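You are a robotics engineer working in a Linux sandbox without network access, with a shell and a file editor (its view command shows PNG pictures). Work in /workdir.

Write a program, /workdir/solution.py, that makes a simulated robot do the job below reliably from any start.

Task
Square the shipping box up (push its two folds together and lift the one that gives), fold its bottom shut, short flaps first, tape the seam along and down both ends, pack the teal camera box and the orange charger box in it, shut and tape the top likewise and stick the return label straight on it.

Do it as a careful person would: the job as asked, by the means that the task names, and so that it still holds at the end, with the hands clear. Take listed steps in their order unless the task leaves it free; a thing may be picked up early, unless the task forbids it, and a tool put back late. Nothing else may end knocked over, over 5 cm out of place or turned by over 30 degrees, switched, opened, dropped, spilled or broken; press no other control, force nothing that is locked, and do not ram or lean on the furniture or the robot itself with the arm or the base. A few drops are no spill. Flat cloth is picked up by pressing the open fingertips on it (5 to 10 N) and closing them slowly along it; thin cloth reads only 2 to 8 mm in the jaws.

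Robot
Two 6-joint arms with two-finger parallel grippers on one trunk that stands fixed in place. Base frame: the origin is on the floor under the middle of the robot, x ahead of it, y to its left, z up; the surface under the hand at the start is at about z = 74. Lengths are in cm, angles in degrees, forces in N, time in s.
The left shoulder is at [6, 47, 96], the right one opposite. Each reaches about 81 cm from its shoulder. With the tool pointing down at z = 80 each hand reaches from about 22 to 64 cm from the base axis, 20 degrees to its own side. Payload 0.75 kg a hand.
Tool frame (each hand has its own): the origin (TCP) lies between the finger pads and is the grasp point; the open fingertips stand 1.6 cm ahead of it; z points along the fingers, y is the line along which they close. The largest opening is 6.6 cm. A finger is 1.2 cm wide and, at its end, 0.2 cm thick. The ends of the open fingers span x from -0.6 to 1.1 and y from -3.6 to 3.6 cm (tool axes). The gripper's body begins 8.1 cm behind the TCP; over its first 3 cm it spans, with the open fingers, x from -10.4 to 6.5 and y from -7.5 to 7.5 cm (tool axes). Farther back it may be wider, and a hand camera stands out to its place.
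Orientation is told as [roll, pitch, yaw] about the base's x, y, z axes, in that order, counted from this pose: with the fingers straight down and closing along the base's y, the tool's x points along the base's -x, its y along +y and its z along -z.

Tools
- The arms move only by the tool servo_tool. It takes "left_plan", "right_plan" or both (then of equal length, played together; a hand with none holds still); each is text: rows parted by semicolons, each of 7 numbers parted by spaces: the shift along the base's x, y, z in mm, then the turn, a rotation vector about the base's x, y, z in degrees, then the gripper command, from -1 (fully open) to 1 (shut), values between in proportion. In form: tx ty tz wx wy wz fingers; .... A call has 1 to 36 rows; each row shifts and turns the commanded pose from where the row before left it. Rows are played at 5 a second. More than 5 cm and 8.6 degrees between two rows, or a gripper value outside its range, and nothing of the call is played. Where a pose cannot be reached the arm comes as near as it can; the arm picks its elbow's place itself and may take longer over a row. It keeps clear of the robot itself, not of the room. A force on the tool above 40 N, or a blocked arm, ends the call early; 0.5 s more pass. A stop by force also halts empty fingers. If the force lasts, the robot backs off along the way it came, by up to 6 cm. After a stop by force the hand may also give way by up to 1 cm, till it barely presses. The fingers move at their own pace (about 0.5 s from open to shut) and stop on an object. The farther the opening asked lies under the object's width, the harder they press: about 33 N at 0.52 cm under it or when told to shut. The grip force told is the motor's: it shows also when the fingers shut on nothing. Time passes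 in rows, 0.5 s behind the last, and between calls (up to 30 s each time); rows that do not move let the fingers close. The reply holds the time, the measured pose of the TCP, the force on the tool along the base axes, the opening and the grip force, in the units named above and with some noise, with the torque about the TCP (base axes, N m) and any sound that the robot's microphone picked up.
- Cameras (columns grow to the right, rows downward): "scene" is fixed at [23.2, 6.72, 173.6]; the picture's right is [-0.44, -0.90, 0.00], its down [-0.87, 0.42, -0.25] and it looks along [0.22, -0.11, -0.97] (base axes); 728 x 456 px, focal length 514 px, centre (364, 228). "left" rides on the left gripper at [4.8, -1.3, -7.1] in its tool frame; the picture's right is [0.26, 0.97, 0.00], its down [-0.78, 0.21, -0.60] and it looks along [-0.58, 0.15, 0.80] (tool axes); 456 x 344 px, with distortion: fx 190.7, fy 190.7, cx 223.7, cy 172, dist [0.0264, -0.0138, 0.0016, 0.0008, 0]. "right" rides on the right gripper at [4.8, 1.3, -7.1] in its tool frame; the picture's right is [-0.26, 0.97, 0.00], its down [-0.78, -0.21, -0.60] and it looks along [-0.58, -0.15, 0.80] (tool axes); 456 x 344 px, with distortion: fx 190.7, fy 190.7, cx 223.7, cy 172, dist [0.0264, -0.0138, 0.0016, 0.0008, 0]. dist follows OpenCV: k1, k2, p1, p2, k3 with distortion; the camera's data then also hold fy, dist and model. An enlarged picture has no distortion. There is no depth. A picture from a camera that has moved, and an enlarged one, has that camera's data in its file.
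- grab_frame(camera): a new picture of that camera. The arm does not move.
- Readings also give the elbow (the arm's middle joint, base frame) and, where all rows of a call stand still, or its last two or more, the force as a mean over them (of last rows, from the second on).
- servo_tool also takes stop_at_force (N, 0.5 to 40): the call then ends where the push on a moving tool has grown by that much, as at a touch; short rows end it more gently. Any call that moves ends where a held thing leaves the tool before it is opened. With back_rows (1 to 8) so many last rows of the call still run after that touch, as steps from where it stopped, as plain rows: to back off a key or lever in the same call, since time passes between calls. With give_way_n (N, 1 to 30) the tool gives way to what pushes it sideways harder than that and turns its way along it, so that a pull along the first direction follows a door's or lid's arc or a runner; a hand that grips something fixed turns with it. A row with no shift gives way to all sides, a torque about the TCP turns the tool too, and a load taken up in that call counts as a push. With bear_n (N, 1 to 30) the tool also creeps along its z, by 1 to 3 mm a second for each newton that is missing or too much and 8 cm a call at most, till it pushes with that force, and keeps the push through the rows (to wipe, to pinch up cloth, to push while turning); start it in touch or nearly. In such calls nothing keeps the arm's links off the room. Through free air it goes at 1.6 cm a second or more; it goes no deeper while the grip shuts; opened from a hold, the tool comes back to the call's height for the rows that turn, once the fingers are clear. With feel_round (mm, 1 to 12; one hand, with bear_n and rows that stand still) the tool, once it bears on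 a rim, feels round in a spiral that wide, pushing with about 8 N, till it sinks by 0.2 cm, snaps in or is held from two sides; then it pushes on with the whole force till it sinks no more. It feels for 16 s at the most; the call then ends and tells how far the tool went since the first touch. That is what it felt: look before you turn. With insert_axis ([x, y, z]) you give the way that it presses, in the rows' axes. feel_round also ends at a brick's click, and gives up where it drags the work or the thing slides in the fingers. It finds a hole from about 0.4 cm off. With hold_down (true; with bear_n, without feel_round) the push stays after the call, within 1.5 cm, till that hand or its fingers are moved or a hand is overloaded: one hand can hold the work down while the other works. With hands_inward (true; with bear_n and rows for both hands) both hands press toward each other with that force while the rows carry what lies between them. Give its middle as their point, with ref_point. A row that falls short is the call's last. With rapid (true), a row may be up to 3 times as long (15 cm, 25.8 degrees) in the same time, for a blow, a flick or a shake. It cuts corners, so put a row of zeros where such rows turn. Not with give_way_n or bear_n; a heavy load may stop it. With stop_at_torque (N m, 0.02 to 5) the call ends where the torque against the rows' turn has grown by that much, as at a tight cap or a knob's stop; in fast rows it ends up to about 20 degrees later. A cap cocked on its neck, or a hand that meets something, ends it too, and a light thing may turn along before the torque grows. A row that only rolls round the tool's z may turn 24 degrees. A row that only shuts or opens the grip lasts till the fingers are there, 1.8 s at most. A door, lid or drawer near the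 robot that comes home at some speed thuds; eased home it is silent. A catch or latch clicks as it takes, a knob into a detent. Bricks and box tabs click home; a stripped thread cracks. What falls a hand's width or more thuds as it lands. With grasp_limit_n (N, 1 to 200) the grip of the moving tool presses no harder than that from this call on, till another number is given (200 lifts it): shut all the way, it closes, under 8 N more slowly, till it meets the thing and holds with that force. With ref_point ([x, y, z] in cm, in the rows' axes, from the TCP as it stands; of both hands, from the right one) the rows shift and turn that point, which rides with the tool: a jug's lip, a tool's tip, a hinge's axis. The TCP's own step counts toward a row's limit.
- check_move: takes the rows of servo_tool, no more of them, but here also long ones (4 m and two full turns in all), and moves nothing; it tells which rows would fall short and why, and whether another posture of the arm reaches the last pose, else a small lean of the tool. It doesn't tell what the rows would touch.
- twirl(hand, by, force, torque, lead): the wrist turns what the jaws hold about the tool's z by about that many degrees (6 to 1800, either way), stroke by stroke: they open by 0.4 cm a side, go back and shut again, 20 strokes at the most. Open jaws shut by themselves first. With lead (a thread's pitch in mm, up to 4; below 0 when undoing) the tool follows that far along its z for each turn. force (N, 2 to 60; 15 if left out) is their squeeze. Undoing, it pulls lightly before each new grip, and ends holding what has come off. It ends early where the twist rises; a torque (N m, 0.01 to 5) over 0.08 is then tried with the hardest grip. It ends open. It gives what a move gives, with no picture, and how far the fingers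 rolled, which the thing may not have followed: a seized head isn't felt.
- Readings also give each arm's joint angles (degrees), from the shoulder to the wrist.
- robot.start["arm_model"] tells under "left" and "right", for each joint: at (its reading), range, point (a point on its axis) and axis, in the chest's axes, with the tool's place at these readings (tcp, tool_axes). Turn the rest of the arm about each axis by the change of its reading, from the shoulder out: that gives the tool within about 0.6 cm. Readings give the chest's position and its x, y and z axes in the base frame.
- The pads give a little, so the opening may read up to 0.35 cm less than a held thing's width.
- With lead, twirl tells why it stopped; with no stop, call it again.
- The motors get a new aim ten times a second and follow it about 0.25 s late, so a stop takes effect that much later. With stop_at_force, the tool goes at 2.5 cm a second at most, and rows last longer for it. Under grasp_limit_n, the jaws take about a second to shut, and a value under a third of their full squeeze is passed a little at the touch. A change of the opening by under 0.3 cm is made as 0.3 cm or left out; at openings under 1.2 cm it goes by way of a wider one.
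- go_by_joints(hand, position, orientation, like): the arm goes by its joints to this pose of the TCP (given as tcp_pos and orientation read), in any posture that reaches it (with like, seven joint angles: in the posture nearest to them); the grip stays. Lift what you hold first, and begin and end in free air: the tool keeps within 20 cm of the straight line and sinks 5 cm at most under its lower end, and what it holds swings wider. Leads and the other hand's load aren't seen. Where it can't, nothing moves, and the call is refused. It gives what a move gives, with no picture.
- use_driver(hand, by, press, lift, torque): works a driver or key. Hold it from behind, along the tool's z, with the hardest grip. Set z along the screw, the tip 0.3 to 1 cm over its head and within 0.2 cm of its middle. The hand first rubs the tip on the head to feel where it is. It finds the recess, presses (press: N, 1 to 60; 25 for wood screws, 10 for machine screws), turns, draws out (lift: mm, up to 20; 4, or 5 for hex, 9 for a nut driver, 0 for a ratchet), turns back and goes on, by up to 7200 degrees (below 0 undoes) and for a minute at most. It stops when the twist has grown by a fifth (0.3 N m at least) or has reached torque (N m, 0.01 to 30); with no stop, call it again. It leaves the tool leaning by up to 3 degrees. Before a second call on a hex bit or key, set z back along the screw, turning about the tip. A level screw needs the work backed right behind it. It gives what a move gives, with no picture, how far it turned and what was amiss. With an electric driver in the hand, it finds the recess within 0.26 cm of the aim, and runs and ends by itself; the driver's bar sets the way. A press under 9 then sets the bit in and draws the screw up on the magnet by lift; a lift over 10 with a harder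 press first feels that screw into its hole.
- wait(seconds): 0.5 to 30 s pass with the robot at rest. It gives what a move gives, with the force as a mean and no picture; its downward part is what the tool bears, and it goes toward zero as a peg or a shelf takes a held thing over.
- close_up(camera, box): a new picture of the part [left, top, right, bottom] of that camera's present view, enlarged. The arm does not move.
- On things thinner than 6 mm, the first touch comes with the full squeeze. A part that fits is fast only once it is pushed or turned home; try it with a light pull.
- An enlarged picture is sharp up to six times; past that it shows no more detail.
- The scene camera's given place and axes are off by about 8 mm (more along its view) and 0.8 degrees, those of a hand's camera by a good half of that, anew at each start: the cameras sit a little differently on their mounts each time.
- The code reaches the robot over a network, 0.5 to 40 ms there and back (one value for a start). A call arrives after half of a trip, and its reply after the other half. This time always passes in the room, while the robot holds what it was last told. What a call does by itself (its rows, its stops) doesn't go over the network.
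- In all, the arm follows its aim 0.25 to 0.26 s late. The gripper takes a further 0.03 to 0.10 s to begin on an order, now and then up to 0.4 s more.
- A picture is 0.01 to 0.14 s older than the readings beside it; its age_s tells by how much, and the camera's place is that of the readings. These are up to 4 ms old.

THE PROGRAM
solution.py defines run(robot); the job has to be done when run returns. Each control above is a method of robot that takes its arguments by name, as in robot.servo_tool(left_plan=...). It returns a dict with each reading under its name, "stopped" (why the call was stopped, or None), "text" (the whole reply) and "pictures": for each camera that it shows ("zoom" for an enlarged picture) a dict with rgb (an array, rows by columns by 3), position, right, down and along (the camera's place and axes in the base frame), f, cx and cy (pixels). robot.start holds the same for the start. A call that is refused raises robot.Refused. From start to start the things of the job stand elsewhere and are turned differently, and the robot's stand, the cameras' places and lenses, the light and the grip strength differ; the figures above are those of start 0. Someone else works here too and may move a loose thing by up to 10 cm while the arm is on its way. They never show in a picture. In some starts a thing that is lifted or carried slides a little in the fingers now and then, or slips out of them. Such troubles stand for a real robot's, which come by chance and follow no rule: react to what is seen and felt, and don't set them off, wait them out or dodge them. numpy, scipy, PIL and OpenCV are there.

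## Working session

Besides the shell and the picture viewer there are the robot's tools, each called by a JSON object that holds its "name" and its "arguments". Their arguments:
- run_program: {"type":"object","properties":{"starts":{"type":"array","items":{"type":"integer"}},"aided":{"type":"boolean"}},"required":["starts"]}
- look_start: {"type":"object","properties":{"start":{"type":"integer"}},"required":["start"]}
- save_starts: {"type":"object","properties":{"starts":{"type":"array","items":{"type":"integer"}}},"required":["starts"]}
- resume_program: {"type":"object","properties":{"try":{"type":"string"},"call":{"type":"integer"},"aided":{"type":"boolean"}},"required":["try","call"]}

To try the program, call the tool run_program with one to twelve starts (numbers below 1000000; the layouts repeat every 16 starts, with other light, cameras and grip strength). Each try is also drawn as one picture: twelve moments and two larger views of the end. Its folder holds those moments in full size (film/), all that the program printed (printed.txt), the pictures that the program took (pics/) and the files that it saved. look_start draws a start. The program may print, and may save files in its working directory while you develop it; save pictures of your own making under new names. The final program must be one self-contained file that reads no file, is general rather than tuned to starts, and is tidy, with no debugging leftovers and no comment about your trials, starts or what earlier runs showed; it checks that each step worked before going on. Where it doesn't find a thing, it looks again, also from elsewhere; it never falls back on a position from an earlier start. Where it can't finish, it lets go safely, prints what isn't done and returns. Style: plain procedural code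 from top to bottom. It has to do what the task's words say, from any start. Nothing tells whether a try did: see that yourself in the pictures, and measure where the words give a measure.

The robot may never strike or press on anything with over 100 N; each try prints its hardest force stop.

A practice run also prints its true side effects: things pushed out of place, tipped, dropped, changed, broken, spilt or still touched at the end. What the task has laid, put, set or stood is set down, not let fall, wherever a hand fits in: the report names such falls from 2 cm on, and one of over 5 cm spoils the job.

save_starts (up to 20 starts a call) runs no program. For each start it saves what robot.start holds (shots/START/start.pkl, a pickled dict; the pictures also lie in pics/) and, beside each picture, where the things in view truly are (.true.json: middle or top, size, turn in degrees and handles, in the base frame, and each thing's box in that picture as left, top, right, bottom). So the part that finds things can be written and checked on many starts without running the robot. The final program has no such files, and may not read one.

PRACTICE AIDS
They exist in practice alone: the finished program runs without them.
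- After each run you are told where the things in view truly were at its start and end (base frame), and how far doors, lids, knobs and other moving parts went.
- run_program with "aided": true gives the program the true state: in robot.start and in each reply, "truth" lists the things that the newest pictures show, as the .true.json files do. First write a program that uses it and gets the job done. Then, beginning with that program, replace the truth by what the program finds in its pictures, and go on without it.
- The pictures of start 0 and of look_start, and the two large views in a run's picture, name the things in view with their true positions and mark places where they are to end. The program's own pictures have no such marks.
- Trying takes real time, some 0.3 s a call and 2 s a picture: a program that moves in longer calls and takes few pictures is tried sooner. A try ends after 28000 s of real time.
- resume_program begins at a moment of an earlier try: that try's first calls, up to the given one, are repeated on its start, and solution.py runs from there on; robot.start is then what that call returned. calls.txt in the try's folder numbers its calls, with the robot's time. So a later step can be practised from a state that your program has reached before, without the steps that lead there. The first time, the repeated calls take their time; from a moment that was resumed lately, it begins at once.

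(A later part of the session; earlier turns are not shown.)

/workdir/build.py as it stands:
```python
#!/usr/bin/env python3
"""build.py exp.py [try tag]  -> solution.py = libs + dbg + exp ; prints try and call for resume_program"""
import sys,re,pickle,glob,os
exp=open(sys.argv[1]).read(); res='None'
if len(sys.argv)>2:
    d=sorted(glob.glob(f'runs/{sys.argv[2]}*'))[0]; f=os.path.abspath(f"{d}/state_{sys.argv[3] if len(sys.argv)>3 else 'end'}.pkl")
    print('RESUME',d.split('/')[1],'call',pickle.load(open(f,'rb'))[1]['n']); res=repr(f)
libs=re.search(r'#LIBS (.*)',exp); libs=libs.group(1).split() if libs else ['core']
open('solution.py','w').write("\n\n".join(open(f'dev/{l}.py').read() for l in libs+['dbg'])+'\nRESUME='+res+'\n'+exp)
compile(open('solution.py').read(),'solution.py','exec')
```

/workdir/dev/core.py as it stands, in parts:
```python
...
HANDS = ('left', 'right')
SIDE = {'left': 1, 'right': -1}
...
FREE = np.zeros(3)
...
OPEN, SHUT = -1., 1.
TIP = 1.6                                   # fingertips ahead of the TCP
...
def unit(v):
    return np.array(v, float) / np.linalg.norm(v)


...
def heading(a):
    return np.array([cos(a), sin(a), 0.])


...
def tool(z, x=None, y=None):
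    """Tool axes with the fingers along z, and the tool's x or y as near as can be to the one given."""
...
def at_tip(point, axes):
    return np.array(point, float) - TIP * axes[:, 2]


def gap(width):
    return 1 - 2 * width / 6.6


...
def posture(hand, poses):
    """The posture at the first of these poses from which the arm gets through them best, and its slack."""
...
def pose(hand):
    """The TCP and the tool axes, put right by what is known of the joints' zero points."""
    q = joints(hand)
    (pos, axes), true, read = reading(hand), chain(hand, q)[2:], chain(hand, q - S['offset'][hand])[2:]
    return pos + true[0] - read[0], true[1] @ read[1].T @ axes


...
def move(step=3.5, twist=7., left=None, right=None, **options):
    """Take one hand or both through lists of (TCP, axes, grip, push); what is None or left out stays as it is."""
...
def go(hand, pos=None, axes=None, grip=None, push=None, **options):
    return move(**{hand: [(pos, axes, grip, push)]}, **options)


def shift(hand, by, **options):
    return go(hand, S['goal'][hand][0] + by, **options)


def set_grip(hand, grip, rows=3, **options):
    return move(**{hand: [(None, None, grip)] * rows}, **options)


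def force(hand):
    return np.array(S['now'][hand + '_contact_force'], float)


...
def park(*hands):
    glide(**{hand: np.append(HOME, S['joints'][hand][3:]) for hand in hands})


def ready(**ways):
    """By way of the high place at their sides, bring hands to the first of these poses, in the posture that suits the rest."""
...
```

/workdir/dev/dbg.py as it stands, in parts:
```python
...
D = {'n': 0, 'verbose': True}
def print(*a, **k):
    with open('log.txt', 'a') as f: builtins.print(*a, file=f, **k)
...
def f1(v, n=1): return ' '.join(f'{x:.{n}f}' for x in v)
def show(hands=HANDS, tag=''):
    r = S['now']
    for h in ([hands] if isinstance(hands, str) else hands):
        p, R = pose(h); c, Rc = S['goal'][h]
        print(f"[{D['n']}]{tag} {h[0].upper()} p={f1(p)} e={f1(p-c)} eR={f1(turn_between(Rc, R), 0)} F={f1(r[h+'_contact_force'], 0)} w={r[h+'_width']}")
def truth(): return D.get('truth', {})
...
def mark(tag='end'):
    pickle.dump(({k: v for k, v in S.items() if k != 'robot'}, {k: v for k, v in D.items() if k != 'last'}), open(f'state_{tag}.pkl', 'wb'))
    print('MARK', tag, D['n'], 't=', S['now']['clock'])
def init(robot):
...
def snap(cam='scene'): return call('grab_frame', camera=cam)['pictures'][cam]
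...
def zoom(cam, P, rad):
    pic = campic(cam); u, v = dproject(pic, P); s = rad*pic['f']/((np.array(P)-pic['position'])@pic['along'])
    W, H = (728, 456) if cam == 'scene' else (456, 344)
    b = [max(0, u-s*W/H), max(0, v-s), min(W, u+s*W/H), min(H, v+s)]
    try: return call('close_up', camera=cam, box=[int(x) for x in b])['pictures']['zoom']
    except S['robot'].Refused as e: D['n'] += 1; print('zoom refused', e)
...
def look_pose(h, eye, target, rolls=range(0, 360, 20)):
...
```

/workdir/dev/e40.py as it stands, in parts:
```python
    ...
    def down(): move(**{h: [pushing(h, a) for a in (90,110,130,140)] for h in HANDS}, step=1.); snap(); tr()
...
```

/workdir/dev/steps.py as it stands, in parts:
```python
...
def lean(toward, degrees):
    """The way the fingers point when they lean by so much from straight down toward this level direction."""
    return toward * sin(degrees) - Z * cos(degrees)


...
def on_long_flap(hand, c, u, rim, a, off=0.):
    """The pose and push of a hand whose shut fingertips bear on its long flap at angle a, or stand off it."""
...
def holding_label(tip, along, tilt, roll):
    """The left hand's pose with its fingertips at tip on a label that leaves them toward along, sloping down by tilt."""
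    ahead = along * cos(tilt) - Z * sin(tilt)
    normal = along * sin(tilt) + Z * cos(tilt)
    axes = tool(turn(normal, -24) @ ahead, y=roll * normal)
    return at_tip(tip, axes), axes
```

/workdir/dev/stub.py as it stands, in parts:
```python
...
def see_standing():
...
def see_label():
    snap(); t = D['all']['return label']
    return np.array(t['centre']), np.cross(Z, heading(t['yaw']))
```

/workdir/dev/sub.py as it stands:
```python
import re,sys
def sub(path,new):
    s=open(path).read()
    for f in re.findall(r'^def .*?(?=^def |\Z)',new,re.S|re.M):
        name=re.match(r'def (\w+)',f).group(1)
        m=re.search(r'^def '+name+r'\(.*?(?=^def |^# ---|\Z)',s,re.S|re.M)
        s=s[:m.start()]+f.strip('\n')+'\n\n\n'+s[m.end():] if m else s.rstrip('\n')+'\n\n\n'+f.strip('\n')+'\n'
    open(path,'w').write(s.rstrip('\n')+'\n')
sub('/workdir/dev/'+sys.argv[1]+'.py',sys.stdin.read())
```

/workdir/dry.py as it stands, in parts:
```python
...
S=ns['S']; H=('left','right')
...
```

```bash
cd /workdir && ./l 103 400; ./m 103 4 .75 'p*_z*'
```

```text
== 103_start3
[504] T c=42.9 -19.2 79.2 yaw=174 tilt=90 tF=90 tK=90 tL=91 tR=90 wL=91 wR=91
[(array([ -4.46,  18.23, 127.5 , -71.49, -50.63, -43.89]), np.float64(4.231557453218784)), (array([ -4.46,  18.23, 127.5 , -71.49, -50.63, 136.11]), np.float64(17.79635305310228))]
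resync left -0.4 0.0 0.7 0.6 1.1 0.3
[513] label ([61.4, 30.5, 81.5], -112.0, 0, [7.6, 11.4, 0.0], [81.4, 81.6]) tip 57.7 32.0 81.9 w 3.5 -8 -0 5 None
MARK at 514 t= 879.0
[516] label ([61.5, 30.4, 82.3], -112.0, 0, [7.6, 11.4, 0.0], [81.5, 83.1]) tip 57.9 31.9 82.5 w 0.01 -12 3 10 None
MARK pinched 517 t= 880.6
[519] label ([61.2, 30.4, 82.3], -112.0, 0, [7.6, 11.4, 0.0], [81.5, 83.2]) tip 57.6 31.9 82.5 w 0.01 11 -0 -9 None
[522] label ([60.6, 30.8, 83.0], -112.0, 15, [7.6, 11.4, 0.0], [81.5, 84.6]) tip 57.1 32.3 83.9 w 0.01 9 -0 -10 None
[525] label ([59.8, 31.2, 84.0], -112.0, 27, [7.6, 11.4, 0.0], [81.5, 86.5]) tip 56.6 32.6 85.9 w 0.01 8 -0 -8 None
[528] label ([58.8, 31.5, 85.6], -112.0, 39, [7.6, 11.4, 0.0], [82.3, 89.0]) tip 56.1 32.7 88.4 w 0.01 10 -0 -8 None
[531] label ([58.4, 31.8, 88.6], -111.0, 40, [7.6, 11.4, 0.0], [85.3, 92.0]) tip 55.7 32.9 91.4 w 0.01 9 0 -6 None
[534] label ([54.7, 33.2, 92.8], -111.0, 39, [7.6, 11.4, 0.0], [89.4, 96.1]) tip 52.0 34.3 95.6 w 0.01 11 0 -5 None
MARK up 535 t= 893.1
[540] label ([42.0, -14.7, 93.8], -96.0, 39, [7.6, 11.4, 0.0], [90.4, 97.1]) tip 38.9 -14.6 96.7 w 0.01 -4 14 1 None
MARK over 542 t= 907.2
```

View /workdir/pics/m.png

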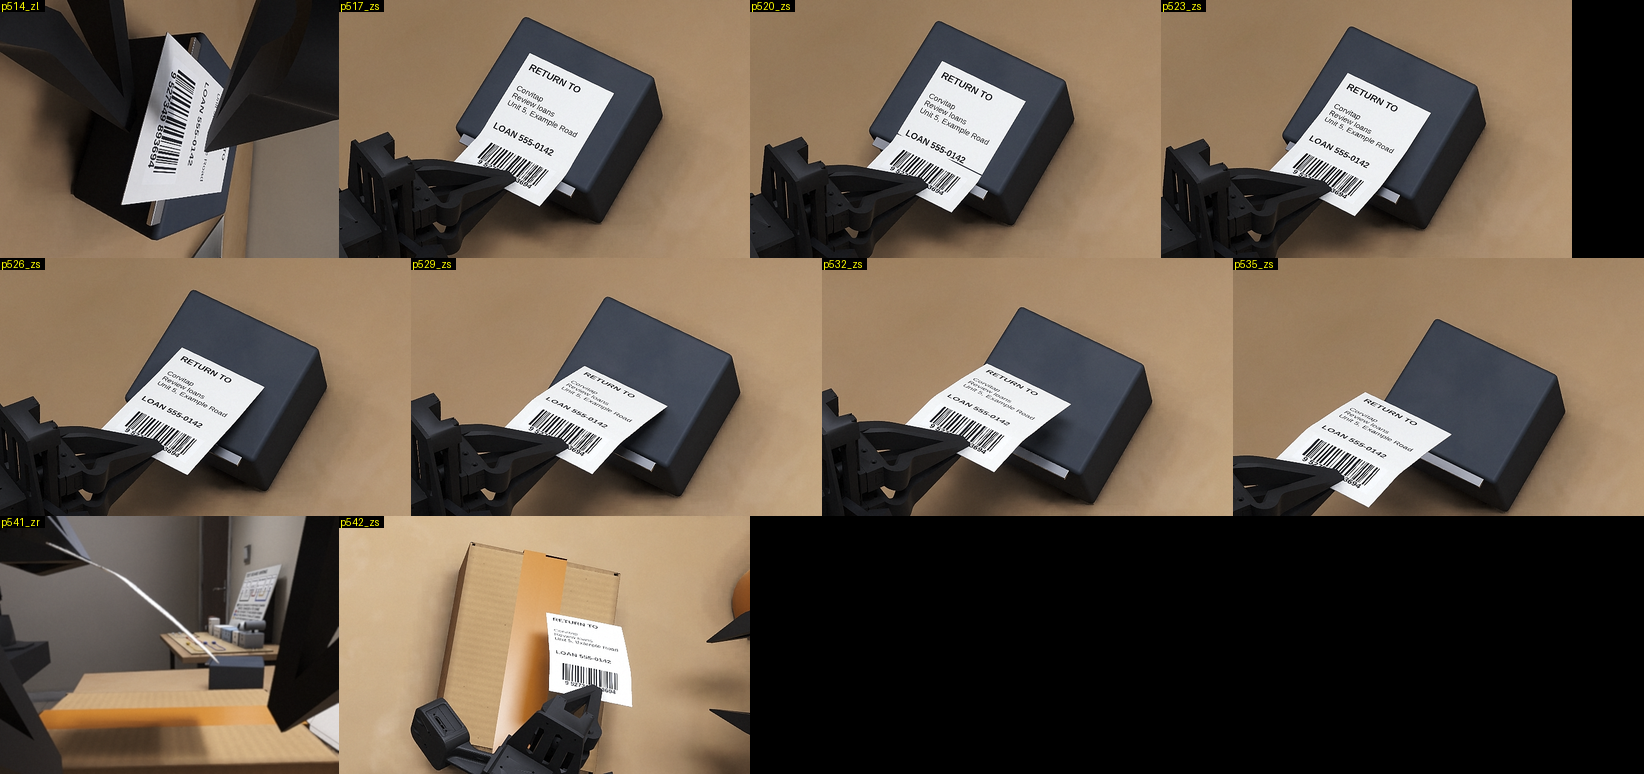

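```bash
cd /workdir && cat > dev/e46.py <<'E'
#LIBS core stub steps
def lab():
    snap(); t=truth().get('return label'); p,R=pose('left'); c,u,v=S['bx']; F=np.array([u,v,Z]); o=c+10.5*Z
    print(f"[{D['n']}] label", t and (f1(F@(t['centre']-o)),t['yaw'],t['tilt'],t['foot_top_z']), 'tip',f1(F@(p+TIP*R[:,2]-o)),'w',S['now']['left_width'],f1(force('left'),0),S['now'].get('heard'), truth().get('shipping box',{}).get('centre'))
def exp(robot):
    init(robot)
    c, u, v = S['bx'] = see_standing(); roll=S['roll']; o=c+10.5*Z-4*v
    at=lambda s,h,tilt: holding_label(o+s*u+h*Z,-u,tilt,roll)
    look=lambda: zoom('right',o+2*Z,8)
    for s,h,tilt in ((1.2,8.5,28),(1.2,6.6,28),(2.0,5.5,30),(2.7,4.2,35),(3.2,3,40)):
        move(left=[at(s,h,tilt)],step=.4,twist=2); lab(); look()
    mark('laid')
    axes=tool(lean(unit(v+.3*u),35),x=-Z); pat=lambda s,w,h: (at_tip(o+s*u+w*v+h*Z,axes),axes)
    ready(right=[pat(-4,-5,10),pat(-4,0,0),pat(5,0,0)])
    move(right=[(*pat(-4,0,2),SHUT),pat(-4,0,.2),(None,None,None,-8*Z)],step=1); show(); lab(); mark('pressed')
    set_grip('left',gap(1.5)); lab(); zoom('scene',o,10)
    for s,h in ((4.4,3.3),(5.6,3.6),(7,4),(11,8)):
        move(left=[at(s,h,40)],step=.4); lab(); zoom('scene',o,10)
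    mark('free')
    move(right=[(None,None,None,FREE),pat(-4,0,2),pat(-4,-10,10)]); park('left'); lab()
    p,R=look_pose('right',c-26*v+14*Z,o); ready(right=[(p+8*Z,R),(p,R)]); go('right',p,R,OPEN); look(); zoom('scene',o,12)
E
python3 build.py dev/e46.py 103 over && SS='[(43.8,-11.1,174)]' python3 dry.py 3 | head
```

```text
RESUME 103_start3 call 542
MARK laid 557 t= 7.900000000000003
resync right -0.2 0.0 1.0 -0.5 1.3 -0.0
MARK pressed 563 t= 18.89999999999998
MARK free 578 t= 27.39999999999996
resync right -0.3 0.1 0.7 -0.7 1.1 -0.0

dry t= 42
```

{"name": "resume_program", "arguments": {"try": "103_start3", "call": 542, "aided": true}}

```text
start 3: the program ran to its end; ended at 949 s after 45 calls; force stops 0; side effects: none; picture: runs/104_start3/film.png
truly, at the start (base frame, cm): shipping box middle [41.5, 0.0, 74.2], turned -70.0 degrees; teal camera box middle [47.2, 26.9, 76.1], turned -158.0 degrees; shipping box inside top [37.3, -1.5, 82.3], turned -70.0 degrees; orange charger box middle [33.0, 24.6, 75.7], turned 14.0 degrees; return label middle [61.4, 30.5, 81.5], turned -112.0 degrees; shipping box left bottom flap middle [32.3, -0.1, 74.8], turned to 0.0 degrees (shut 90.0, open 0.0); shipping box front bottom flap middle [32.9, -3.1, 74.2], turned to 0.0 degrees (shut 90.0, open 0.0); shipping box left wall middle [40.5, 2.8, 74.8], turned to 2.0 degrees (shut 90.0, open 0.0); shipping box back bottom flap middle [38.3, -18.2, 75.1], turned to 0.0 degrees (shut 90.0, open 0.0); shipping box back wall middle [46.9, -15.1, 75.1], turned to 178.0 degrees (shut 90.0, open 0.0); shipping box left top flap middle [48.7, 5.8, 74.8], turned to 0.0 degrees (shut 90.0, open 0.0); shipping box front top flap middle [50.1, 3.0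, 74.2], turned to 0.0 degrees (shut 90.0, open 0.0); shipping box back top flap middle [55.5, -12.0, 75.1], turned to 0.0 degrees (shut 90.0, open 0.0); label feeder middle [63.8, 29.5, 77.7], turned -112.0 degrees
truly, at the end (base frame, cm): shipping box middle [42.9, -19.1, 79.2], turned 174.0 degrees; return label middle [43.4, -14.7, 84.5], turned -95.0 degrees; shipping box front top flap middle [43.3, -15.1, 84.3], turned to 90.2 degrees (shut 90.0, open 0.0); shipping box front bottom flap middle [43.3, -15.1, 74.2], turned to 90.0 degrees (shut 90.0, open 0.0); shipping box left top flap middle [51.0, -11.7, 83.9], turned to 90.7 degrees (shut 90.0, open 0.0); shipping box right top flap middle [36.8, -10.4, 83.9], turned to 89.9 degrees (shut 90.0, open 0.0); red tape gun middle [51.6, -43.9, 76.9], turned 16.0 degrees; shipping box back top flap middle [44.5, -6.9, 84.3], turned to 90.1 degrees (shut 90.0, open 0.0); shipping box left wall middle [55.0, -12.2, 79.2], turned to 91.2 degrees (shut 90.0, open 0.0); shipping box right wall middle [32.8, -9.9, 79.2], turned to 91.2 degrees (shut 90.0, open 0.0); shipping box right bottom flap middle [36.8, -10.4, 74.5], turned to 89.7 degrees (shut 90.0, open 0.0); shipping box back wall middle [44.9, -2.9, 79.2], turned to 88.8 degrees (shut 90.0, open 0.0); shipping box leaflet middle [77.7, -13.2, 87.3], turned -90.0 degrees
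truly, parts that move: shipping box left bottom flap turns from 90 (shut) to 0 (open) degrees: 0 at the start, 0 to 0 on the way, 0 at the end; shipping box front bottom flap turns from 90 (shut) to 0 (open) degrees: 0 at the start, 0 to 90 on the way, 90 at the end; shipping box left wall turns from 90 (shut) to 0 (open) degrees: 2 at the start, 2 to 91.2 on the way, 91.2 at the end; shipping box back bottom flap turns from 90 (shut) to 0 (open) degrees: 0 at the start, 0 to 0 on the way, 0 at the end; shipping box back wall turns from 90 (shut) to 0 (open) degrees: 178 at the start, 88.8 to 178 on the way, 88.8 at the end; shipping box left top flap turns from 90 (shut) to 0 (open) degrees: 0 at the start, 0 to 90.8 on the way, 90.7 at the end; shipping box front top flap turns from 90 (shut) to 0 (open) degrees: 0 at the start, 0 to 90.2 on the way, 90.2 at the end; shipping box back top flap turns from 90 (shut) to 0 (open) degrees: 0 at the start, 0 to 90.3 on the way, 90.1 at the end
```

```bash
cd /workdir && ./l 104 400; ./m 104 4 .75 'p*_z*'
```

```text
== 104_start3
[543] T c=42.9 -19.2 79.2 yaw=174 tilt=90 tF=90 tK=90 tL=91 tR=90 wK=89 wL=91
[545] label ('-1.8 -3.6 6.3', -96.0, 41, [87.3, 94.4]) tip 1.1 -3.9 9.4 w 0.01 -7 15 2 None [42.9, -19.2, 79.2]
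[548] label ('-1.8 -3.6 4.5', -95.0, 41, [85.4, 92.5]) tip 1.1 -3.9 7.5 w 0.01 -0 -2 4 None [42.9, -19.2, 79.2]
[551] label ('-1.0 -3.7 3.2', -96.0, 37, [84.5, 91.0]) tip 2.2 -4.0 6.0 w 0.01 -3 2 2 None [42.9, -19.2, 79.2]
[554] label ('-0.9 -3.7 2.9', -96.0, 31, [84.5, 90.3]) tip 2.5 -4.1 5.2 w 0.01 -5 14 2 None [42.9, -19.2, 79.2]
[557] label ('-0.6 -3.7 2.3', -96.0, 23, [84.5, 89.1]) tip 3.2 -4.0 3.9 w 0.01 -6 15 2 None [42.9, -19.2, 79.2]
MARK laid 558 t= 916.0
[562] L p=39.6 -14.0 89.3 e=0.3 -0.0 0.9 eR=-1 0 0 F=-3 10 1 w=0.01
[562] R p=47.5 -16.3 86.5 e=-0.1 0.0 0.5 eR=0 -0 0 F=-5 -2 18 w=0.0
[563] label ('-0.7 -3.6 2.3', -95.0, 35, [84.5, 89.1]) tip 2.9 -4.0 3.9 w 0.01 -3 10 1 None [42.9, -19.1, 79.2]
MARK pressed 563 t= 925.3
[565] label ('-0.5 -3.6 2.0', -95.0, 31, [84.5, 88.6]) tip 2.8 -4.0 3.9 w 1.5 0 2 -2 None [42.9, -19.1, 79.2]
[568] label ('-0.1 -3.7 1.1', -96.0, 16, [84.5, 86.8]) tip 4.5 -3.9 2.9 w 1.51 7 -18 -6 None [42.9, -19.1, 79.2]
[571] label ('0.0 -3.7 0.8', -96.0, 15, [84.5, 86.1]) tip 5.7 -3.9 3.3 w 1.51 8 -18 -5 None [42.9, -19.1, 79.2]
[574] label ('0.0 -3.6 0.7', -95.0, 14, [84.5, 86.0]) tip 7.1 -4.0 3.6 w 1.51 6 -17 -5 None [42.9, -19.1, 79.2]
[577] label ('0.0 -3.6 0.7', -95.0, 13, [84.5, 85.9]) tip 11.1 -3.9 7.7 w 1.51 5 -16 -4 None [42.9, -19.1, 79.2]
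MARK free 578 t= 935.1
[581] label ('0.1 -3.7 0.0', -95.0, 0, [84.5, 84.5]) tip -0.6 58.2 40.7 w 1.51 7 -4 4 None [42.9, -19.1, 79.2]
```

View /workdir/pics/m.png

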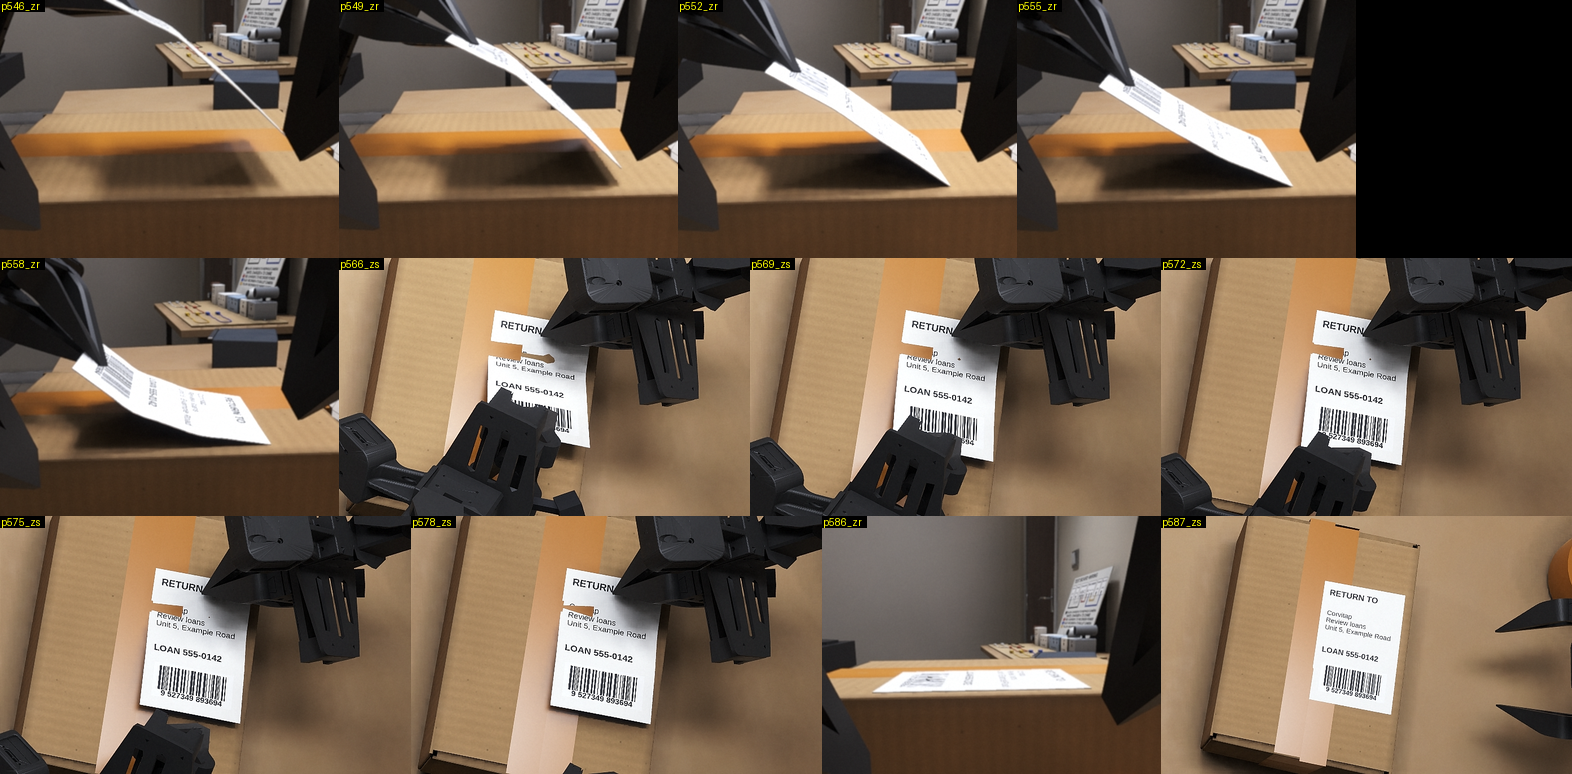

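```bash
cd /workdir && python3 dev/sub.py steps <<'E'
def take_label(g, along, c, u):
    """Pinch the label where it overhangs the feeder and peel it off; gives the hand's roll."""
    tab = g - 4.1 * along
    ways = {roll: [holding_label(tab - back * along + up * Z, along, 25, roll) for back, up in ((7, 8), (4, 0), (0, 0), (1, 4.5), (2, 10), (6, 16))]
            + [holding_label(c + 2 * u - 4 * np.cross(u, Z) + up * Z, -u, tilt, roll) for up, tilt in ((23, 25), (13, 40))] for roll in (1, -1)}
    roll = max(ways, key=lambda roll: posture('left', ways[roll])[1])
    way = ways[roll]
    ready(left=way)
    move(left=[(*way[1], gap(3.5))], step=2)
    move(left=[way[2]], step=.6)
    set_grip('left', SHUT, 4)
    move(left=way[3:6], step=.7)
    return roll


def stick_label(c, u, rim, roll):
    """Lay the label on the right long flap, far end first, pin it there, let go of it and smooth it down."""
    v = np.cross(u, Z)
    middle, axes = c + rim * Z - 4.1 * v, tool(lean(unit(v + .3 * u), 35), x=-Z)
    held = lambda s, up, tilt=40: holding_label(middle + s * u + up * Z, -u, tilt, roll)
    on = lambda s, across, up=0., push=0.: (at_tip(middle + s * u + across * v + (up + .2) * Z, axes), axes, SHUT, -push * Z)
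    ready(right=[on(-4, -6, 12), on(-5, 0), on(5, 0)])
    move(left=[held(1.2, 12, 25)], step=1.5, twist=4)
    move(left=[held(1.2, 6.3, 28), held(2, 5, 30), held(2.7, 3.7, 35), held(3.3, 2.5)], step=.4, twist=2); lab()
    move(right=[on(-4.3, 0, 2), on(-4.3, 0), on(-4.3, 0, 0, 5)], step=1); lab()
    set_grip('left', gap(1.5))
    move(left=[held(7, 3.5), held(11, 8)], step=.5); lab()
    steady = on_long_flap('left', c, u, rim - .2, 90)
    ready(left=[(steady[0] + 8 * Z + 4 * v, steady[1]), steady])
    move(left=[(steady[0] + 1.5 * v + 2 * Z, None, SHUT), (steady[0] + 1.5 * v,), (None, None, None, -12 * Z)], step=1.); lab()
    for across in (0, 2.4, -2.4):
        move(right=[on(-4.8, across, 0, 6), on(5, across, 0, 6), on(5, across), on(5, across, 1.5), on(-4.8, across, 1.5)], step=.5); lab()
    move(**{hand: [(None, None, None, FREE), (S['goal'][hand][0] + 8 * Z + 5 * SIDE[hand] * v,)] for hand in HANDS}, step=1.5)
E
cat >> dev/dbg.py <<'E'
def lab():
    snap(); t=truth().get('return label'); b=D['all']['shipping box']; u=-heading(b['yaw']); u=u*np.sign(u@heading(150)); v=np.cross(u,Z); F=np.array([u,v,Z]); o=np.array(b['centre'])+8.15*v+5.3*Z
    print(f"[{D['n']}] label", t and (f1(F@(t['centre']-o)),t['yaw'],t['tilt'],t['foot_top_z']), b['centre'], b['yaw'], S['now'].get('heard') or '')
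E
cat > dev/e46.py <<'E'
#LIBS core stub steps
def exp(robot):
    init(robot)
    c, u, v = see_standing()
    roll=take_label(*see_label(),c,u); lab()
    stick_label(c,u,10.5,roll); park(*HANDS); lab(); zoom('scene',c+10*Z,13); mark('done')
    o=c+10.5*Z-4*v; axes=tool(lean(unit(v+.3*u),35),x=-Z); pat=lambda s,w,h: (at_tip(o+s*u+w*v+h*Z,axes),axes)
    ready(right=[pat(-4,-5,10),pat(-4,0,0),pat(5,0,0)])
    move(right=[(*pat(-4,0,2),SHUT),pat(-4,0,.2),(None,None,None,-8*Z)],step=1); lab()
    move(right=[(None,None,None,FREE),pat(-4,0,2),pat(4,0,2),pat(4,0,.2),(None,None,None,-8*Z)],step=1); lab()
    move(right=[pat(4,2,.2)],step=.3); lab()
    move(right=[(None,None,None,FREE),pat(4,2,8)],step=1); park('right'); lab(); zoom('scene',c+10*Z,13)
E
python3 build.py dev/e46.py 099 done && SS='[(43.8,-11.1,174)]' python3 dry.py 3 | head
```

```text
RESUME 099_start3 call 503
resync left -0.8 0.1 0.9 0.6 1.2 0.4
resync right -0.4 0.1 0.7 -0.6 1.0 -0.5
resync left -0.5 0.1 1.1 0.6 1.2 0.1
MARK done 546 t= 107.30000000000082
resync right -0.2 -0.2 0.8 -0.7 1.2 0.5

dry t= 126
```

{"name": "resume_program", "arguments": {"try": "099_start3", "call": 503, "aided": true}}

```text
start 3: the program ran to its end; ended at 988 s after 53 calls; force stops 0; side effects: none; picture: runs/105_start3/film.png
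truly, at the start (base frame, cm): shipping box middle [41.5, 0.0, 74.2], turned -70.0 degrees; teal camera box middle [47.2, 26.9, 76.1], turned -158.0 degrees; shipping box inside top [37.3, -1.5, 82.3], turned -70.0 degrees; orange charger box middle [33.0, 24.6, 75.7], turned 14.0 degrees; return label middle [61.4, 30.5, 81.5], turned -112.0 degrees; shipping box left bottom flap middle [32.3, -0.1, 74.8], turned to 0.0 degrees (shut 90.0, open 0.0); shipping box front bottom flap middle [32.9, -3.1, 74.2], turned to 0.0 degrees (shut 90.0, open 0.0); shipping box left wall middle [40.5, 2.8, 74.8], turned to 2.0 degrees (shut 90.0, open 0.0); shipping box back bottom flap middle [38.3, -18.2, 75.1], turned to 0.0 degrees (shut 90.0, open 0.0); shipping box back wall middle [46.9, -15.1, 75.1], turned to 178.0 degrees (shut 90.0, open 0.0); shipping box left top flap middle [48.7, 5.8, 74.8], turned to 0.0 degrees (shut 90.0, open 0.0); shipping box front top flap middle [50.1, 3.0, 74.2], turned to 0.0 degrees (shut 90.0, open 0.0); shipping box back top flap middle [55.5, -12.0, 75.1], turned to 0.0 degrees (shut 90.0, open 0.0); label feeder middle [63.8, 29.5, 77.7], turned -112.0 degrees
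truly, at the end (base frame, cm): shipping box middle [40.6, -18.1, 79.2], turned 166.0 degrees; return label middle [41.7, -13.9, 84.5], turned -103.0 degrees; shipping box front top flap middle [41.6, -14.2, 84.3], turned to 90.2 degrees (shut 90.0, open 0.0); shipping box left top flap middle [49.7, -11.9, 83.9], turned to 90.6 degrees (shut 90.0, open 0.0); shipping box right top flap middle [35.9, -8.6, 83.9], turned to 90.0 degrees (shut 90.0, open 0.0); shipping box back top flap middle [44.0, -6.3, 84.3], turned to 90.2 degrees (shut 90.0, open 0.0); shipping box left wall middle [53.6, -13.0, 79.2], turned to 91.2 degrees (shut 90.0, open 0.0); shipping box right wall middle [32.0, -7.5, 79.2], turned to 91.2 degrees (shut 90.0, open 0.0)
truly, parts that move: shipping box left bottom flap turns from 90 (shut) to 0 (open) degrees: 0 at the start, 0 to 0 on the way, 0 at the end; shipping box front bottom flap turns from 90 (shut) to 0 (open) degrees: 0 at the start, 0 to 0 on the way, 0 at the end; shipping box left wall turns from 90 (shut) to 0 (open) degrees: 2 at the start, 2 to 91.2 on the way, 91.2 at the end; shipping box back bottom flap turns from 90 (shut) to 0 (open) degrees: 0 at the start, 0 to 0 on the way, 0 at the end; shipping box back wall turns from 90 (shut) to 0 (open) degrees: 178 at the start, 88.8 to 178 on the way, 88.8 at the end; shipping box left top flap turns from 90 (shut) to 0 (open) degrees: 0 at the start, 0 to 90.8 on the way, 90.6 at the end; shipping box front top flap turns from 90 (shut) to 0 (open) degrees: 0 at the start, 0 to 90.3 on the way, 90.2 at the end; shipping box back top flap turns from 90 (shut) to 0 (open) degrees: 0 at the start, 0 to 90.3 on the way, 90.2 at the end
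```

```bash
cd /workdir && ./l 105 400; ./m 105 4 1 'p*_z*'
```

```text
== 105_start3
[504] T c=42.9 -19.2 79.2 yaw=174 tilt=90 tF=90 tK=90 tL=91 tR=90 wL=91 wR=91
[514] label ('-6.5 45.2 10.4', -112.0, 39, [91.6, 98.2]) [42.9, -19.2, 79.2] 174.0 
[519] label ('-0.5 -3.8 2.0', -95.0, 20, [84.5, 88.5]) [42.9, -19.2, 79.2] 174.0 
[521] label ('-0.6 -3.8 2.0', -95.0, 26, [84.5, 88.5]) [42.9, -19.1, 79.2] 174.0 
[524] label ('-0.0 -3.7 0.4', -95.0, 8, [84.4, 85.3]) [42.9, -19.1, 79.2] 174.0 
[531] label ('-0.0 -3.7 0.3', -95.0, 4, [84.4, 85.2]) [42.9, -19.1, 79.2] 174.0 
[534] label ('-0.0 -3.8 0.0', -98.0, 0, [84.4, 84.6]) [41.8, -19.3, 79.2] 171.0 
[537] label ('0.0 -3.8 0.0', -100.0, 0, [84.4, 84.6]) [40.9, -19.3, 79.2] 169.0 
[540] label ('-0.1 -3.7 0.0', -104.0, 0, [84.4, 84.6]) [39.6, -19.5, 79.2] 166.0 
[543] label ('-0.1 -3.7 0.0', -104.0, 0, [84.4, 84.6]) [39.6, -19.5, 79.2] 166.0 
MARK done 544 t= 970.6
[548] label ('-0.1 -3.7 0.0', -104.0, 0, [84.4, 84.6]) [39.6, -19.5, 79.2] 166.0 
[550] label ('-0.1 -3.7 0.0', -104.0, 0, [84.4, 84.6]) [39.6, -19.5, 79.2] 166.0 
[552] label ('-0.0 -3.7 0.0', -103.0, 0, [84.4, 84.6]) [40.6, -18.2, 79.2] 166.0 
[555] label ('-0.1 -3.8 0.0', -103.0, 0, [84.4, 84.6]) [40.6, -18.1, 79.2] 166.0 
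```

View /workdir/pics/m.png

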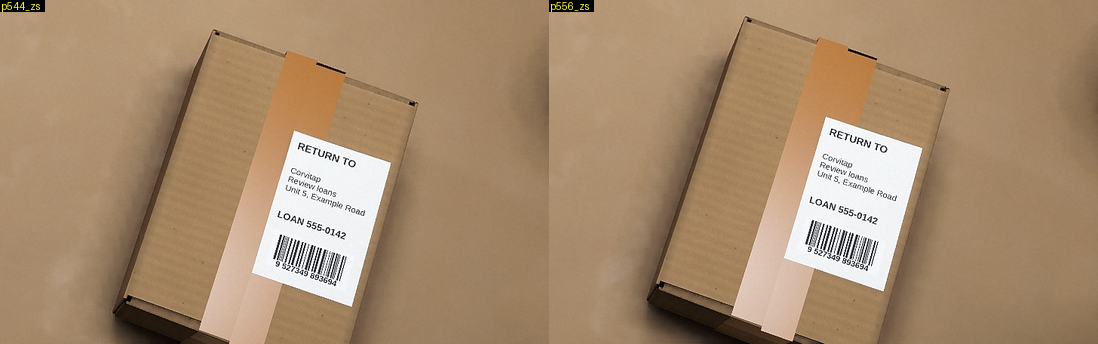

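```bash
cd /workdir && python3 dev/sub.py steps <<'E'
def stick_label(c, u, rim, roll):
    """Lay the label on the right long flap, far end first, pin it there, let go of it and pat it down."""
    v = np.cross(u, Z)
    middle, axes = c + rim * Z - 4.2 * v, tool(lean(unit(v + .3 * u), 35), x=-Z)
    held = lambda s, up, tilt=40: holding_label(middle + s * u + up * Z, -u, tilt, roll)
    on = lambda s, across, up=0., push=0.: (at_tip(middle + s * u + across * v + (up + .2) * Z, axes), axes, SHUT, -push * Z)
    ready(right=[on(-4, -6, 12), on(-5, 0), on(5, 0)])
    move(left=[held(1.2, 12, 25)], step=1.5, twist=4)
    move(left=[held(1.2, 6.3, 28), held(2, 5, 30), held(2.7, 3.7, 35), held(3.3, 2.5)], step=.4, twist=2); lab()
    move(right=[on(-4.3, 0, 2), on(-4.3, 0), on(-4.3, 0, 0, 5)], step=1); lab()
    set_grip('left', gap(1.5))
    move(left=[held(7, 3.5), held(11, 8)], step=.5); lab()
    park('left')
    move(right=[on(-4.3, 0), on(-4.3, 0, 1.5)], step=.7)
    for across in (0, 2.3, -2.3):
        move(right=[on(s, across, up, push) for s in np.linspace(-4.6, 4.6, 3 if across else 5)
                    for up, push in ((1.5, 0), (0, 0), (0, 8), (0, 8), (0, 8), (0, 0), (1.5, 0))], step=.8); lab()
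    shift('right', 8 * Z - 5 * v)
E
cat dev/truecam.py; cat dev/t_cal.py | head -80; python3 -c "
import cv2,scipy;print(cv2.__version__,scipy.__version__)"
```

```text
import json,numpy as np,itertools
from scipy.optimize import least_squares
from scipy.spatial.transform import Rotation as Rot
CORN=np.array(list(itertools.product((-.5,.5),repeat=3)))
def corners(t):
    if 'size' in t and 'centre' in t and t.get('tilt',0)==0 and 'gun' not in t['name']:
        return np.array(t['centre'])+Rot.from_euler('z',t['yaw'],degrees=True).apply(CORN*t['size'])
def proj(J,P,x=np.zeros(6),distort=True):
    R=Rot.from_rotvec(x[3:],degrees=True).as_matrix()@np.array([J['right'],J['down'],J['along']]).T
    q=(P-(np.array(J['position'])+x[:3]))@R; a,b=q[:,0]/q[:,2],q[:,1]/q[:,2]
    if 'dist' in J and distort:
        k1,k2,p1,p2,k3=J['dist']; r=a*a+b*b; g=1+k1*r+k2*r*r
        a,b=a*g+2*p1*a*b+p2*(r+2*a*a),b*g+p1*(r+2*b*b)+2*p2*a*b
    return np.column_stack([a*J['f']+J['cx'],b*J.get('fy',J['f'])+J['cy']])
def items(J,T):
    W,H=2*J['cx'],2*J['cy']
    return [(corners(t),np.array(t['box']),t['name']) for t in T if 'box' in t and corners(t) is not None and t['box'][0]>5 and t['box'][1]>5 and t['box'][2]<W-5 and t['box'][3]<H-5]
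def fit(J,T,distort=True):
    I=items(J,T)
    if len(I)<2: return None,None,len(I)
    def res(x):
        r=[]
        for P,b,_ in I:
            p=proj(J,P,x,distort); r+=list(np.r_[p.min(0),p.max(0)]-b)
        return np.r_[r,x[:3]*.1,x[3:]*.02]
    s=least_squares(res,np.zeros(6),loss='soft_l1'); return s.x,s.fun[:-6],len(I)
if __name__=='__main__':
    np.set_printoptions(precision=2,suppress=True,linewidth=200)
    for k in range(16):
        for c in ('scene','left'):
            J=json.load(open(f'shots/{k}/pics/000_{c}.json')); T=json.load(open(f'shots/{k}/pics/000_{c}.true.json'))['things']
            x,r,n=fit(J,T)
            if x is not None: print(k,c,n,x,np.std(r).round(2),np.abs(r).max().round(1))
import sys,glob,re,json,itertools,pickle
exec(open('/workdir/dev/core.py').read())
from scipy.optimize import least_squares
Rot=Rotation
np.set_printoptions(precision=2,suppress=True,linewidth=200)
S['shoulder']={'right':np.array([6,-47,96.]),'left':np.array([6,47,96.])}
def proj(J,P,x=np.zeros(6)):
    R=Rot.from_rotvec(x[3:],degrees=True).as_matrix()@np.array([J['right'],J['down'],J['along']]).T
    q=(P-(np.array(J['position'])+x[:3]))@R; z=np.maximum(q[:,2],1); a,b=q[:,0]/z,q[:,1]/z
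    if 'dist' in J:
        k1,k2,p1,p2,k3=J['dist']; r=np.minimum(a*a+b*b,3); g=1+k1*r+k2*r*r
        a,b=a*g+2*p1*a*b+p2*(r+2*a*a),b*g+p1*(r+2*b*b)+2*p2*a*b
    return np.column_stack([a*J['f']+J['cx'],b*J.get('fy',J['f'])+J['cy']])
def cuboid(t,eye):
    R=turn(Z,t['yaw']); c=np.array(t['centre']); h=np.array(t['size'])/2; e=R.T@(eye-c); out=[]
    for i in range(3):
        j,k=(i+1)%3,(i+2)%3
        for s1 in(1,-1):
            for s2 in(1,-1):
                if (e[j]*s1>h[j])!=(e[k]*s2>h[k]) or (e[j]*s1>h[j] and 'feeder' not in t['name']):
                    p=np.zeros(3); p[j]=s1*h[j]; p[k]=s2*h[k]; d=np.eye(3)[i]*h[i]; out.append((c+R@(p-d),c+R@(p+d)))
    return out
def model(T,eye):
    segs=[]
    for n in('teal camera box','orange charger box'): segs+=cuboid(T[n],eye)
    t=T['return label']; R=turn(Z,t['yaw']); P=[np.array(t['centre'])+R@[a*3.8,b*5.7,0] for a,b in((1,1),(1,-1),(-1,-1),(-1,1))]; segs+=[(P[i],P[(i+1)%4]) for i in range(4)]
    t=T['shipping box']; u=-heading(t['yaw']); v=np.cross(u,Z); c=np.array([*t['centre'][:2],74])
    q=lambda a,b,z:c+a*u+b*v+z*Z
    for s in(1,-1):
        segs+=[(q(-5,s*5.3,1.2),q(-5,s*12.5,1.2)),(q(-26.8,s*13.1,1),q(-5.3,s*13.1,1.2))]
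    segs+=[(q(11.2,-12.7,.6),q(11.2,12.7,.6)),(q(-27.1,-12.7,.8),q(-27.1,12.7,.8))]
    A=[];Dv=[]
    for a,b in segs:
        n=max(1,int(np.linalg.norm(b-a)/2.2))
        for k in range(n): A.append(a+(b-a)*(k+.5)/n); Dv.append((b-a)/n*.4)
    return np.array(A),np.array(Dv)
def fitpic(J,im,mask,A,Dv,x0):
    lab=cv2.cvtColor(im,cv2.COLOR_BGR2LAB).astype(np.float32)
    def grad(sig):
        b=cv2.GaussianBlur(lab,(0,0),sig); return cv2.Sobel(b,-1,1,0)/8*sig,cv2.Sobel(b,-1,0,1)/8*sig
    AA=np.vstack([A-Dv*.7,A,A+Dv*.7]); DD=np.vstack([Dv]*3)
    def score(x,g):
        p=proj(J,AA,x); t=proj(J,AA+DD*.1,x)-p; t/=np.linalg.norm(t,axis=1,keepdims=True)+1e-9
        m=lambda a:cv2.remap(a,p[:,:1].astype(np.float32)-.5,p[:,1:].astype(np.float32)-.5,cv2.INTER_LINEAR)[:,0]
        gn=np.linalg.norm(m(g[0])*-t[:,1:]+m(g[1])*t[:,:1],axis=1); w=m(mask)
        return -(np.sqrt(gn+1)*w+(1-w)*1.6).mean()
    G={s:grad(s) for s in(4,2,1)}
    eye=np.array(J['position']); tg=A.mean(0)-eye
    def un(y): return np.r_[y[:3],y[3:]+np.degrees(np.cross(y[:3],tg)/(tg@tg))]
    rs=[np.r_[x0[:3],x0[3:]+[a,b,c]] for a in range(-8,9,2) for b in range(-8,9,2) for c in range(-8,9,4)]
    rs=sorted(rs,key=lambda x:score(x,G[4]))[:3]; out=[]
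    for x in rs:
        for s,d in((4,1.),(2,.5),(1,.25)):
            r=optimize.minimize(lambda y:score(x+un(y),G[s]),np.zeros(6),method='Nelder-Mead',options=dict(initial_simplex=np.vstack([np.zeros(6),np.eye(6)*d]),xatol=.02,fatol=1e-3,maxfev=300)); x=x+un(r.x)
        out.append((r.fun,x))
    return min(out,key=lambda o:o[0])
def load(d):
    out=[]; T={}
    for f in glob.glob(d+'/p*.json'): T.update({t['name']:t for t in json.load(open(f))['truth']})
    for h in HANDS:
        fs=sorted(glob.glob(d+f'/p*_{h[0]}.json')); ims=[cv2.imread(f[:-5]+'.png') for f in fs]
        mask=cv2.erode((np.max(ims,axis=(0,3))>135).astype(np.uint8),np.ones((11,11))).astype(np.float32)
        for f,im in zip(fs,ims):
            J=json.load(open(f)); A,Dv=model(T,np.array(J['position'])); sc,x=fitpic(J,im,mask,A,Dv,np.zeros(6))
            S['now']=J['now']; p,R=pose(h); dR=Rot.from_rotvec(x[3:],degrees=True).as_matrix()
            tcp=np.array(J['position'])+x[:3]+dR@(p-J['position'])
            out.append(dict(h=h,q=joints(h),p=p,R=R,dp=tcp-p,dr=x[3:],x=x,sc=sc,J=J,f=f))
            for a,b in zip(proj(J,A-Dv,x),proj(J,A+Dv,x)): cv2.line(im,tuple(a.astype(int)),tuple(b.astype(int)),(0,255,0),1)
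            cv2.imwrite(f[:-5].replace('/p','/o')+'.png',im)
    return out
if __name__=='__main__':
    O=load(sys.argv[1]); pickle.dump(O,open(sys.argv[1]+'/cal.pkl','wb'))
    for o in O: print(o['h'][0],o['q'].round(),'dp',o['dp'].round(1),'dr',o['dr'].round(1),'tool',(o['R'].T@o['dp']).round(1),(o['R'].T@o['dr']).round(1),round(o['sc'],2))
4.12.0 1.16.1
```

```bash
cd /workdir && python3 - <<'E'
import cv2,numpy as np
ims=[]
for k in range(16):
    a=cv2.resize(cv2.imread(f'shots/{k}/pics/000_scene.png'),None,fx=.5,fy=.5,interpolation=cv2.INTER_AREA); cv2.putText(a,str(k),(3,14),0,.5,(0,255,255),1); ims.append(a)
cv2.imwrite('pics/m.png',np.vstack([np.hstack(ims[i:i+4]) for i in range(0,16,4)]))
E
```

```text
(no output)
```

View /workdir/pics/m.png

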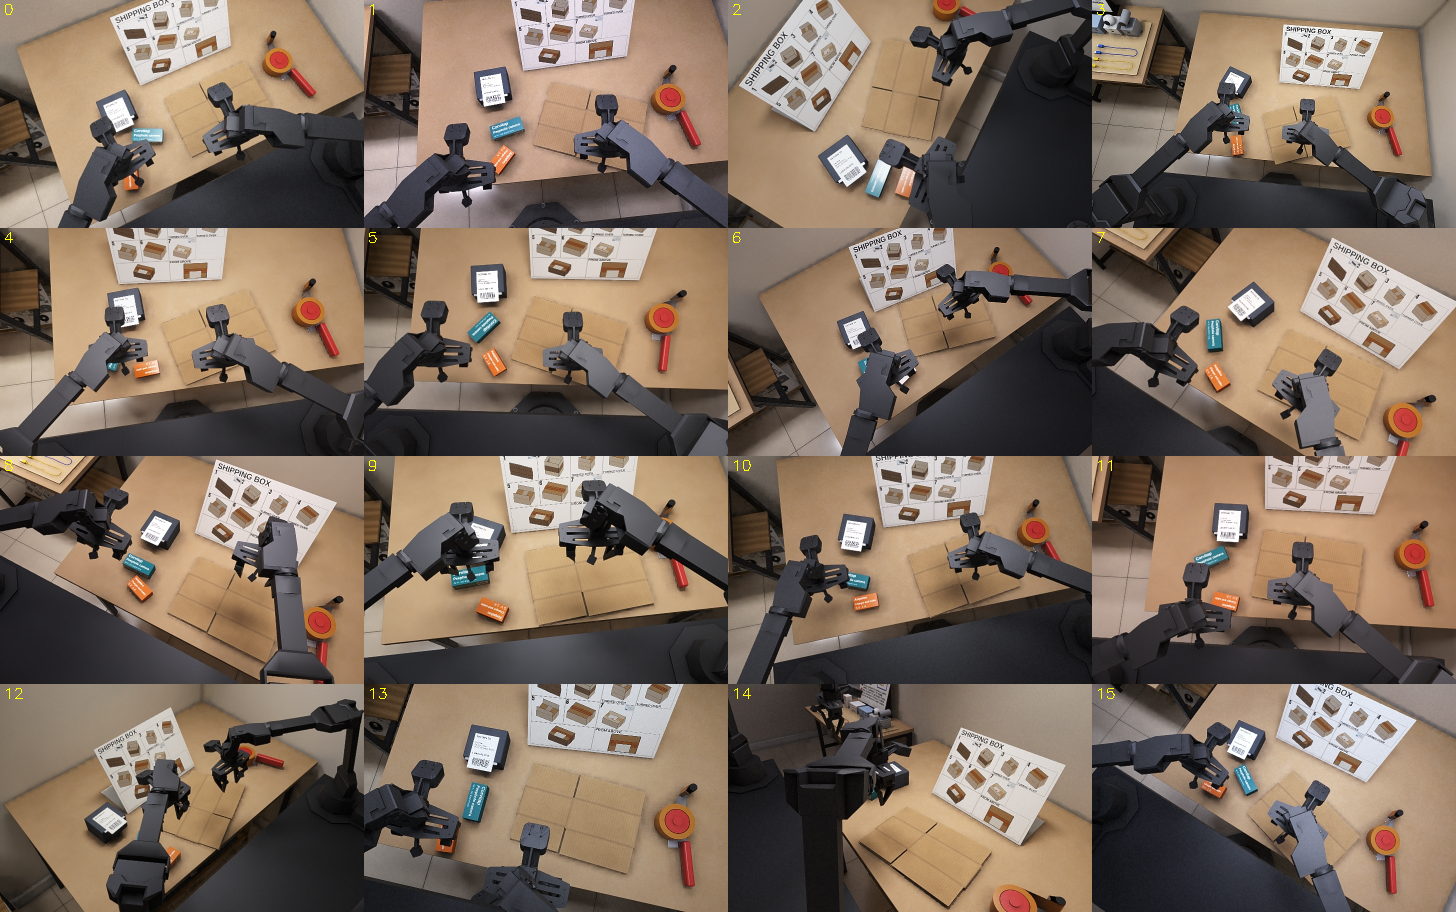

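{"name": "save_starts", "arguments": {"starts": [16,17,18,19,20,21,22,23,24,25,26,27,28,29,30,31,44,46,60,62]}}

```text
shots/16: start.pkl, pics/000_scene.true.json, pics/000_right.true.json, pics/000_left.true.json
shots/17: start.pkl, pics/000_scene.true.json, pics/000_right.true.json, pics/000_left.true.json
shots/18: start.pkl, pics/000_scene.true.json, pics/000_right.true.json, pics/000_left.true.json
shots/19: start.pkl, pics/000_scene.true.json, pics/000_right.true.json, pics/000_left.true.json
shots/20: start.pkl, pics/000_scene.true.json, pics/000_right.true.json, pics/000_left.true.json
shots/21: start.pkl, pics/000_scene.true.json, pics/000_right.true.json, pics/000_left.true.json
shots/22: start.pkl, pics/000_scene.true.json, pics/000_right.true.json, pics/000_left.true.json
shots/23: start.pkl, pics/000_scene.true.json, pics/000_right.true.json, pics/000_left.true.json
shots/24: start.pkl, pics/000_scene.true.json, pics/000_right.true.json, pics/000_left.true.json
shots/25: start.pkl, pics/000_scene.true.json, pics/000_right.true.json, pics/000_left.true.json
shots/26: start.pkl, pics/000_scene.true.json, pics/000_right.true.json, pics/000_left.true.json
shots/27: start.pkl, pics/000_scene.true.json, pics/000_right.true.json, pics/000_left.true.json
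shots/28: start.pkl, pics/000_scene.true.json, pics/000_right.true.json, pics/000_left.true.json
shots/29: start.pkl, pics/000_scene.true.json, pics/000_right.true.json, pics/000_left.true.json
shots/30: start.pkl, pics/000_scene.true.json, pics/000_right.true.json, pics/000_left.true.json
shots/31: start.pkl, pics/000_scene.true.json, pics/000_right.true.json, pics/000_left.true.json
shots/44: start.pkl, pics/000_scene.true.json, pics/000_right.true.json, pics/000_left.true.json
shots/46: start.pkl, pics/000_scene.true.json, pics/000_right.true.json, pics/000_left.true.json
shots/60: start.pkl, pics/000_scene.true.json, pics/000_right.true.json, pics/000_left.true.json
shots/62: start.pkl, pics/000_scene.true.json, pics/000_right.true.json, pics/000_left.true.json
```

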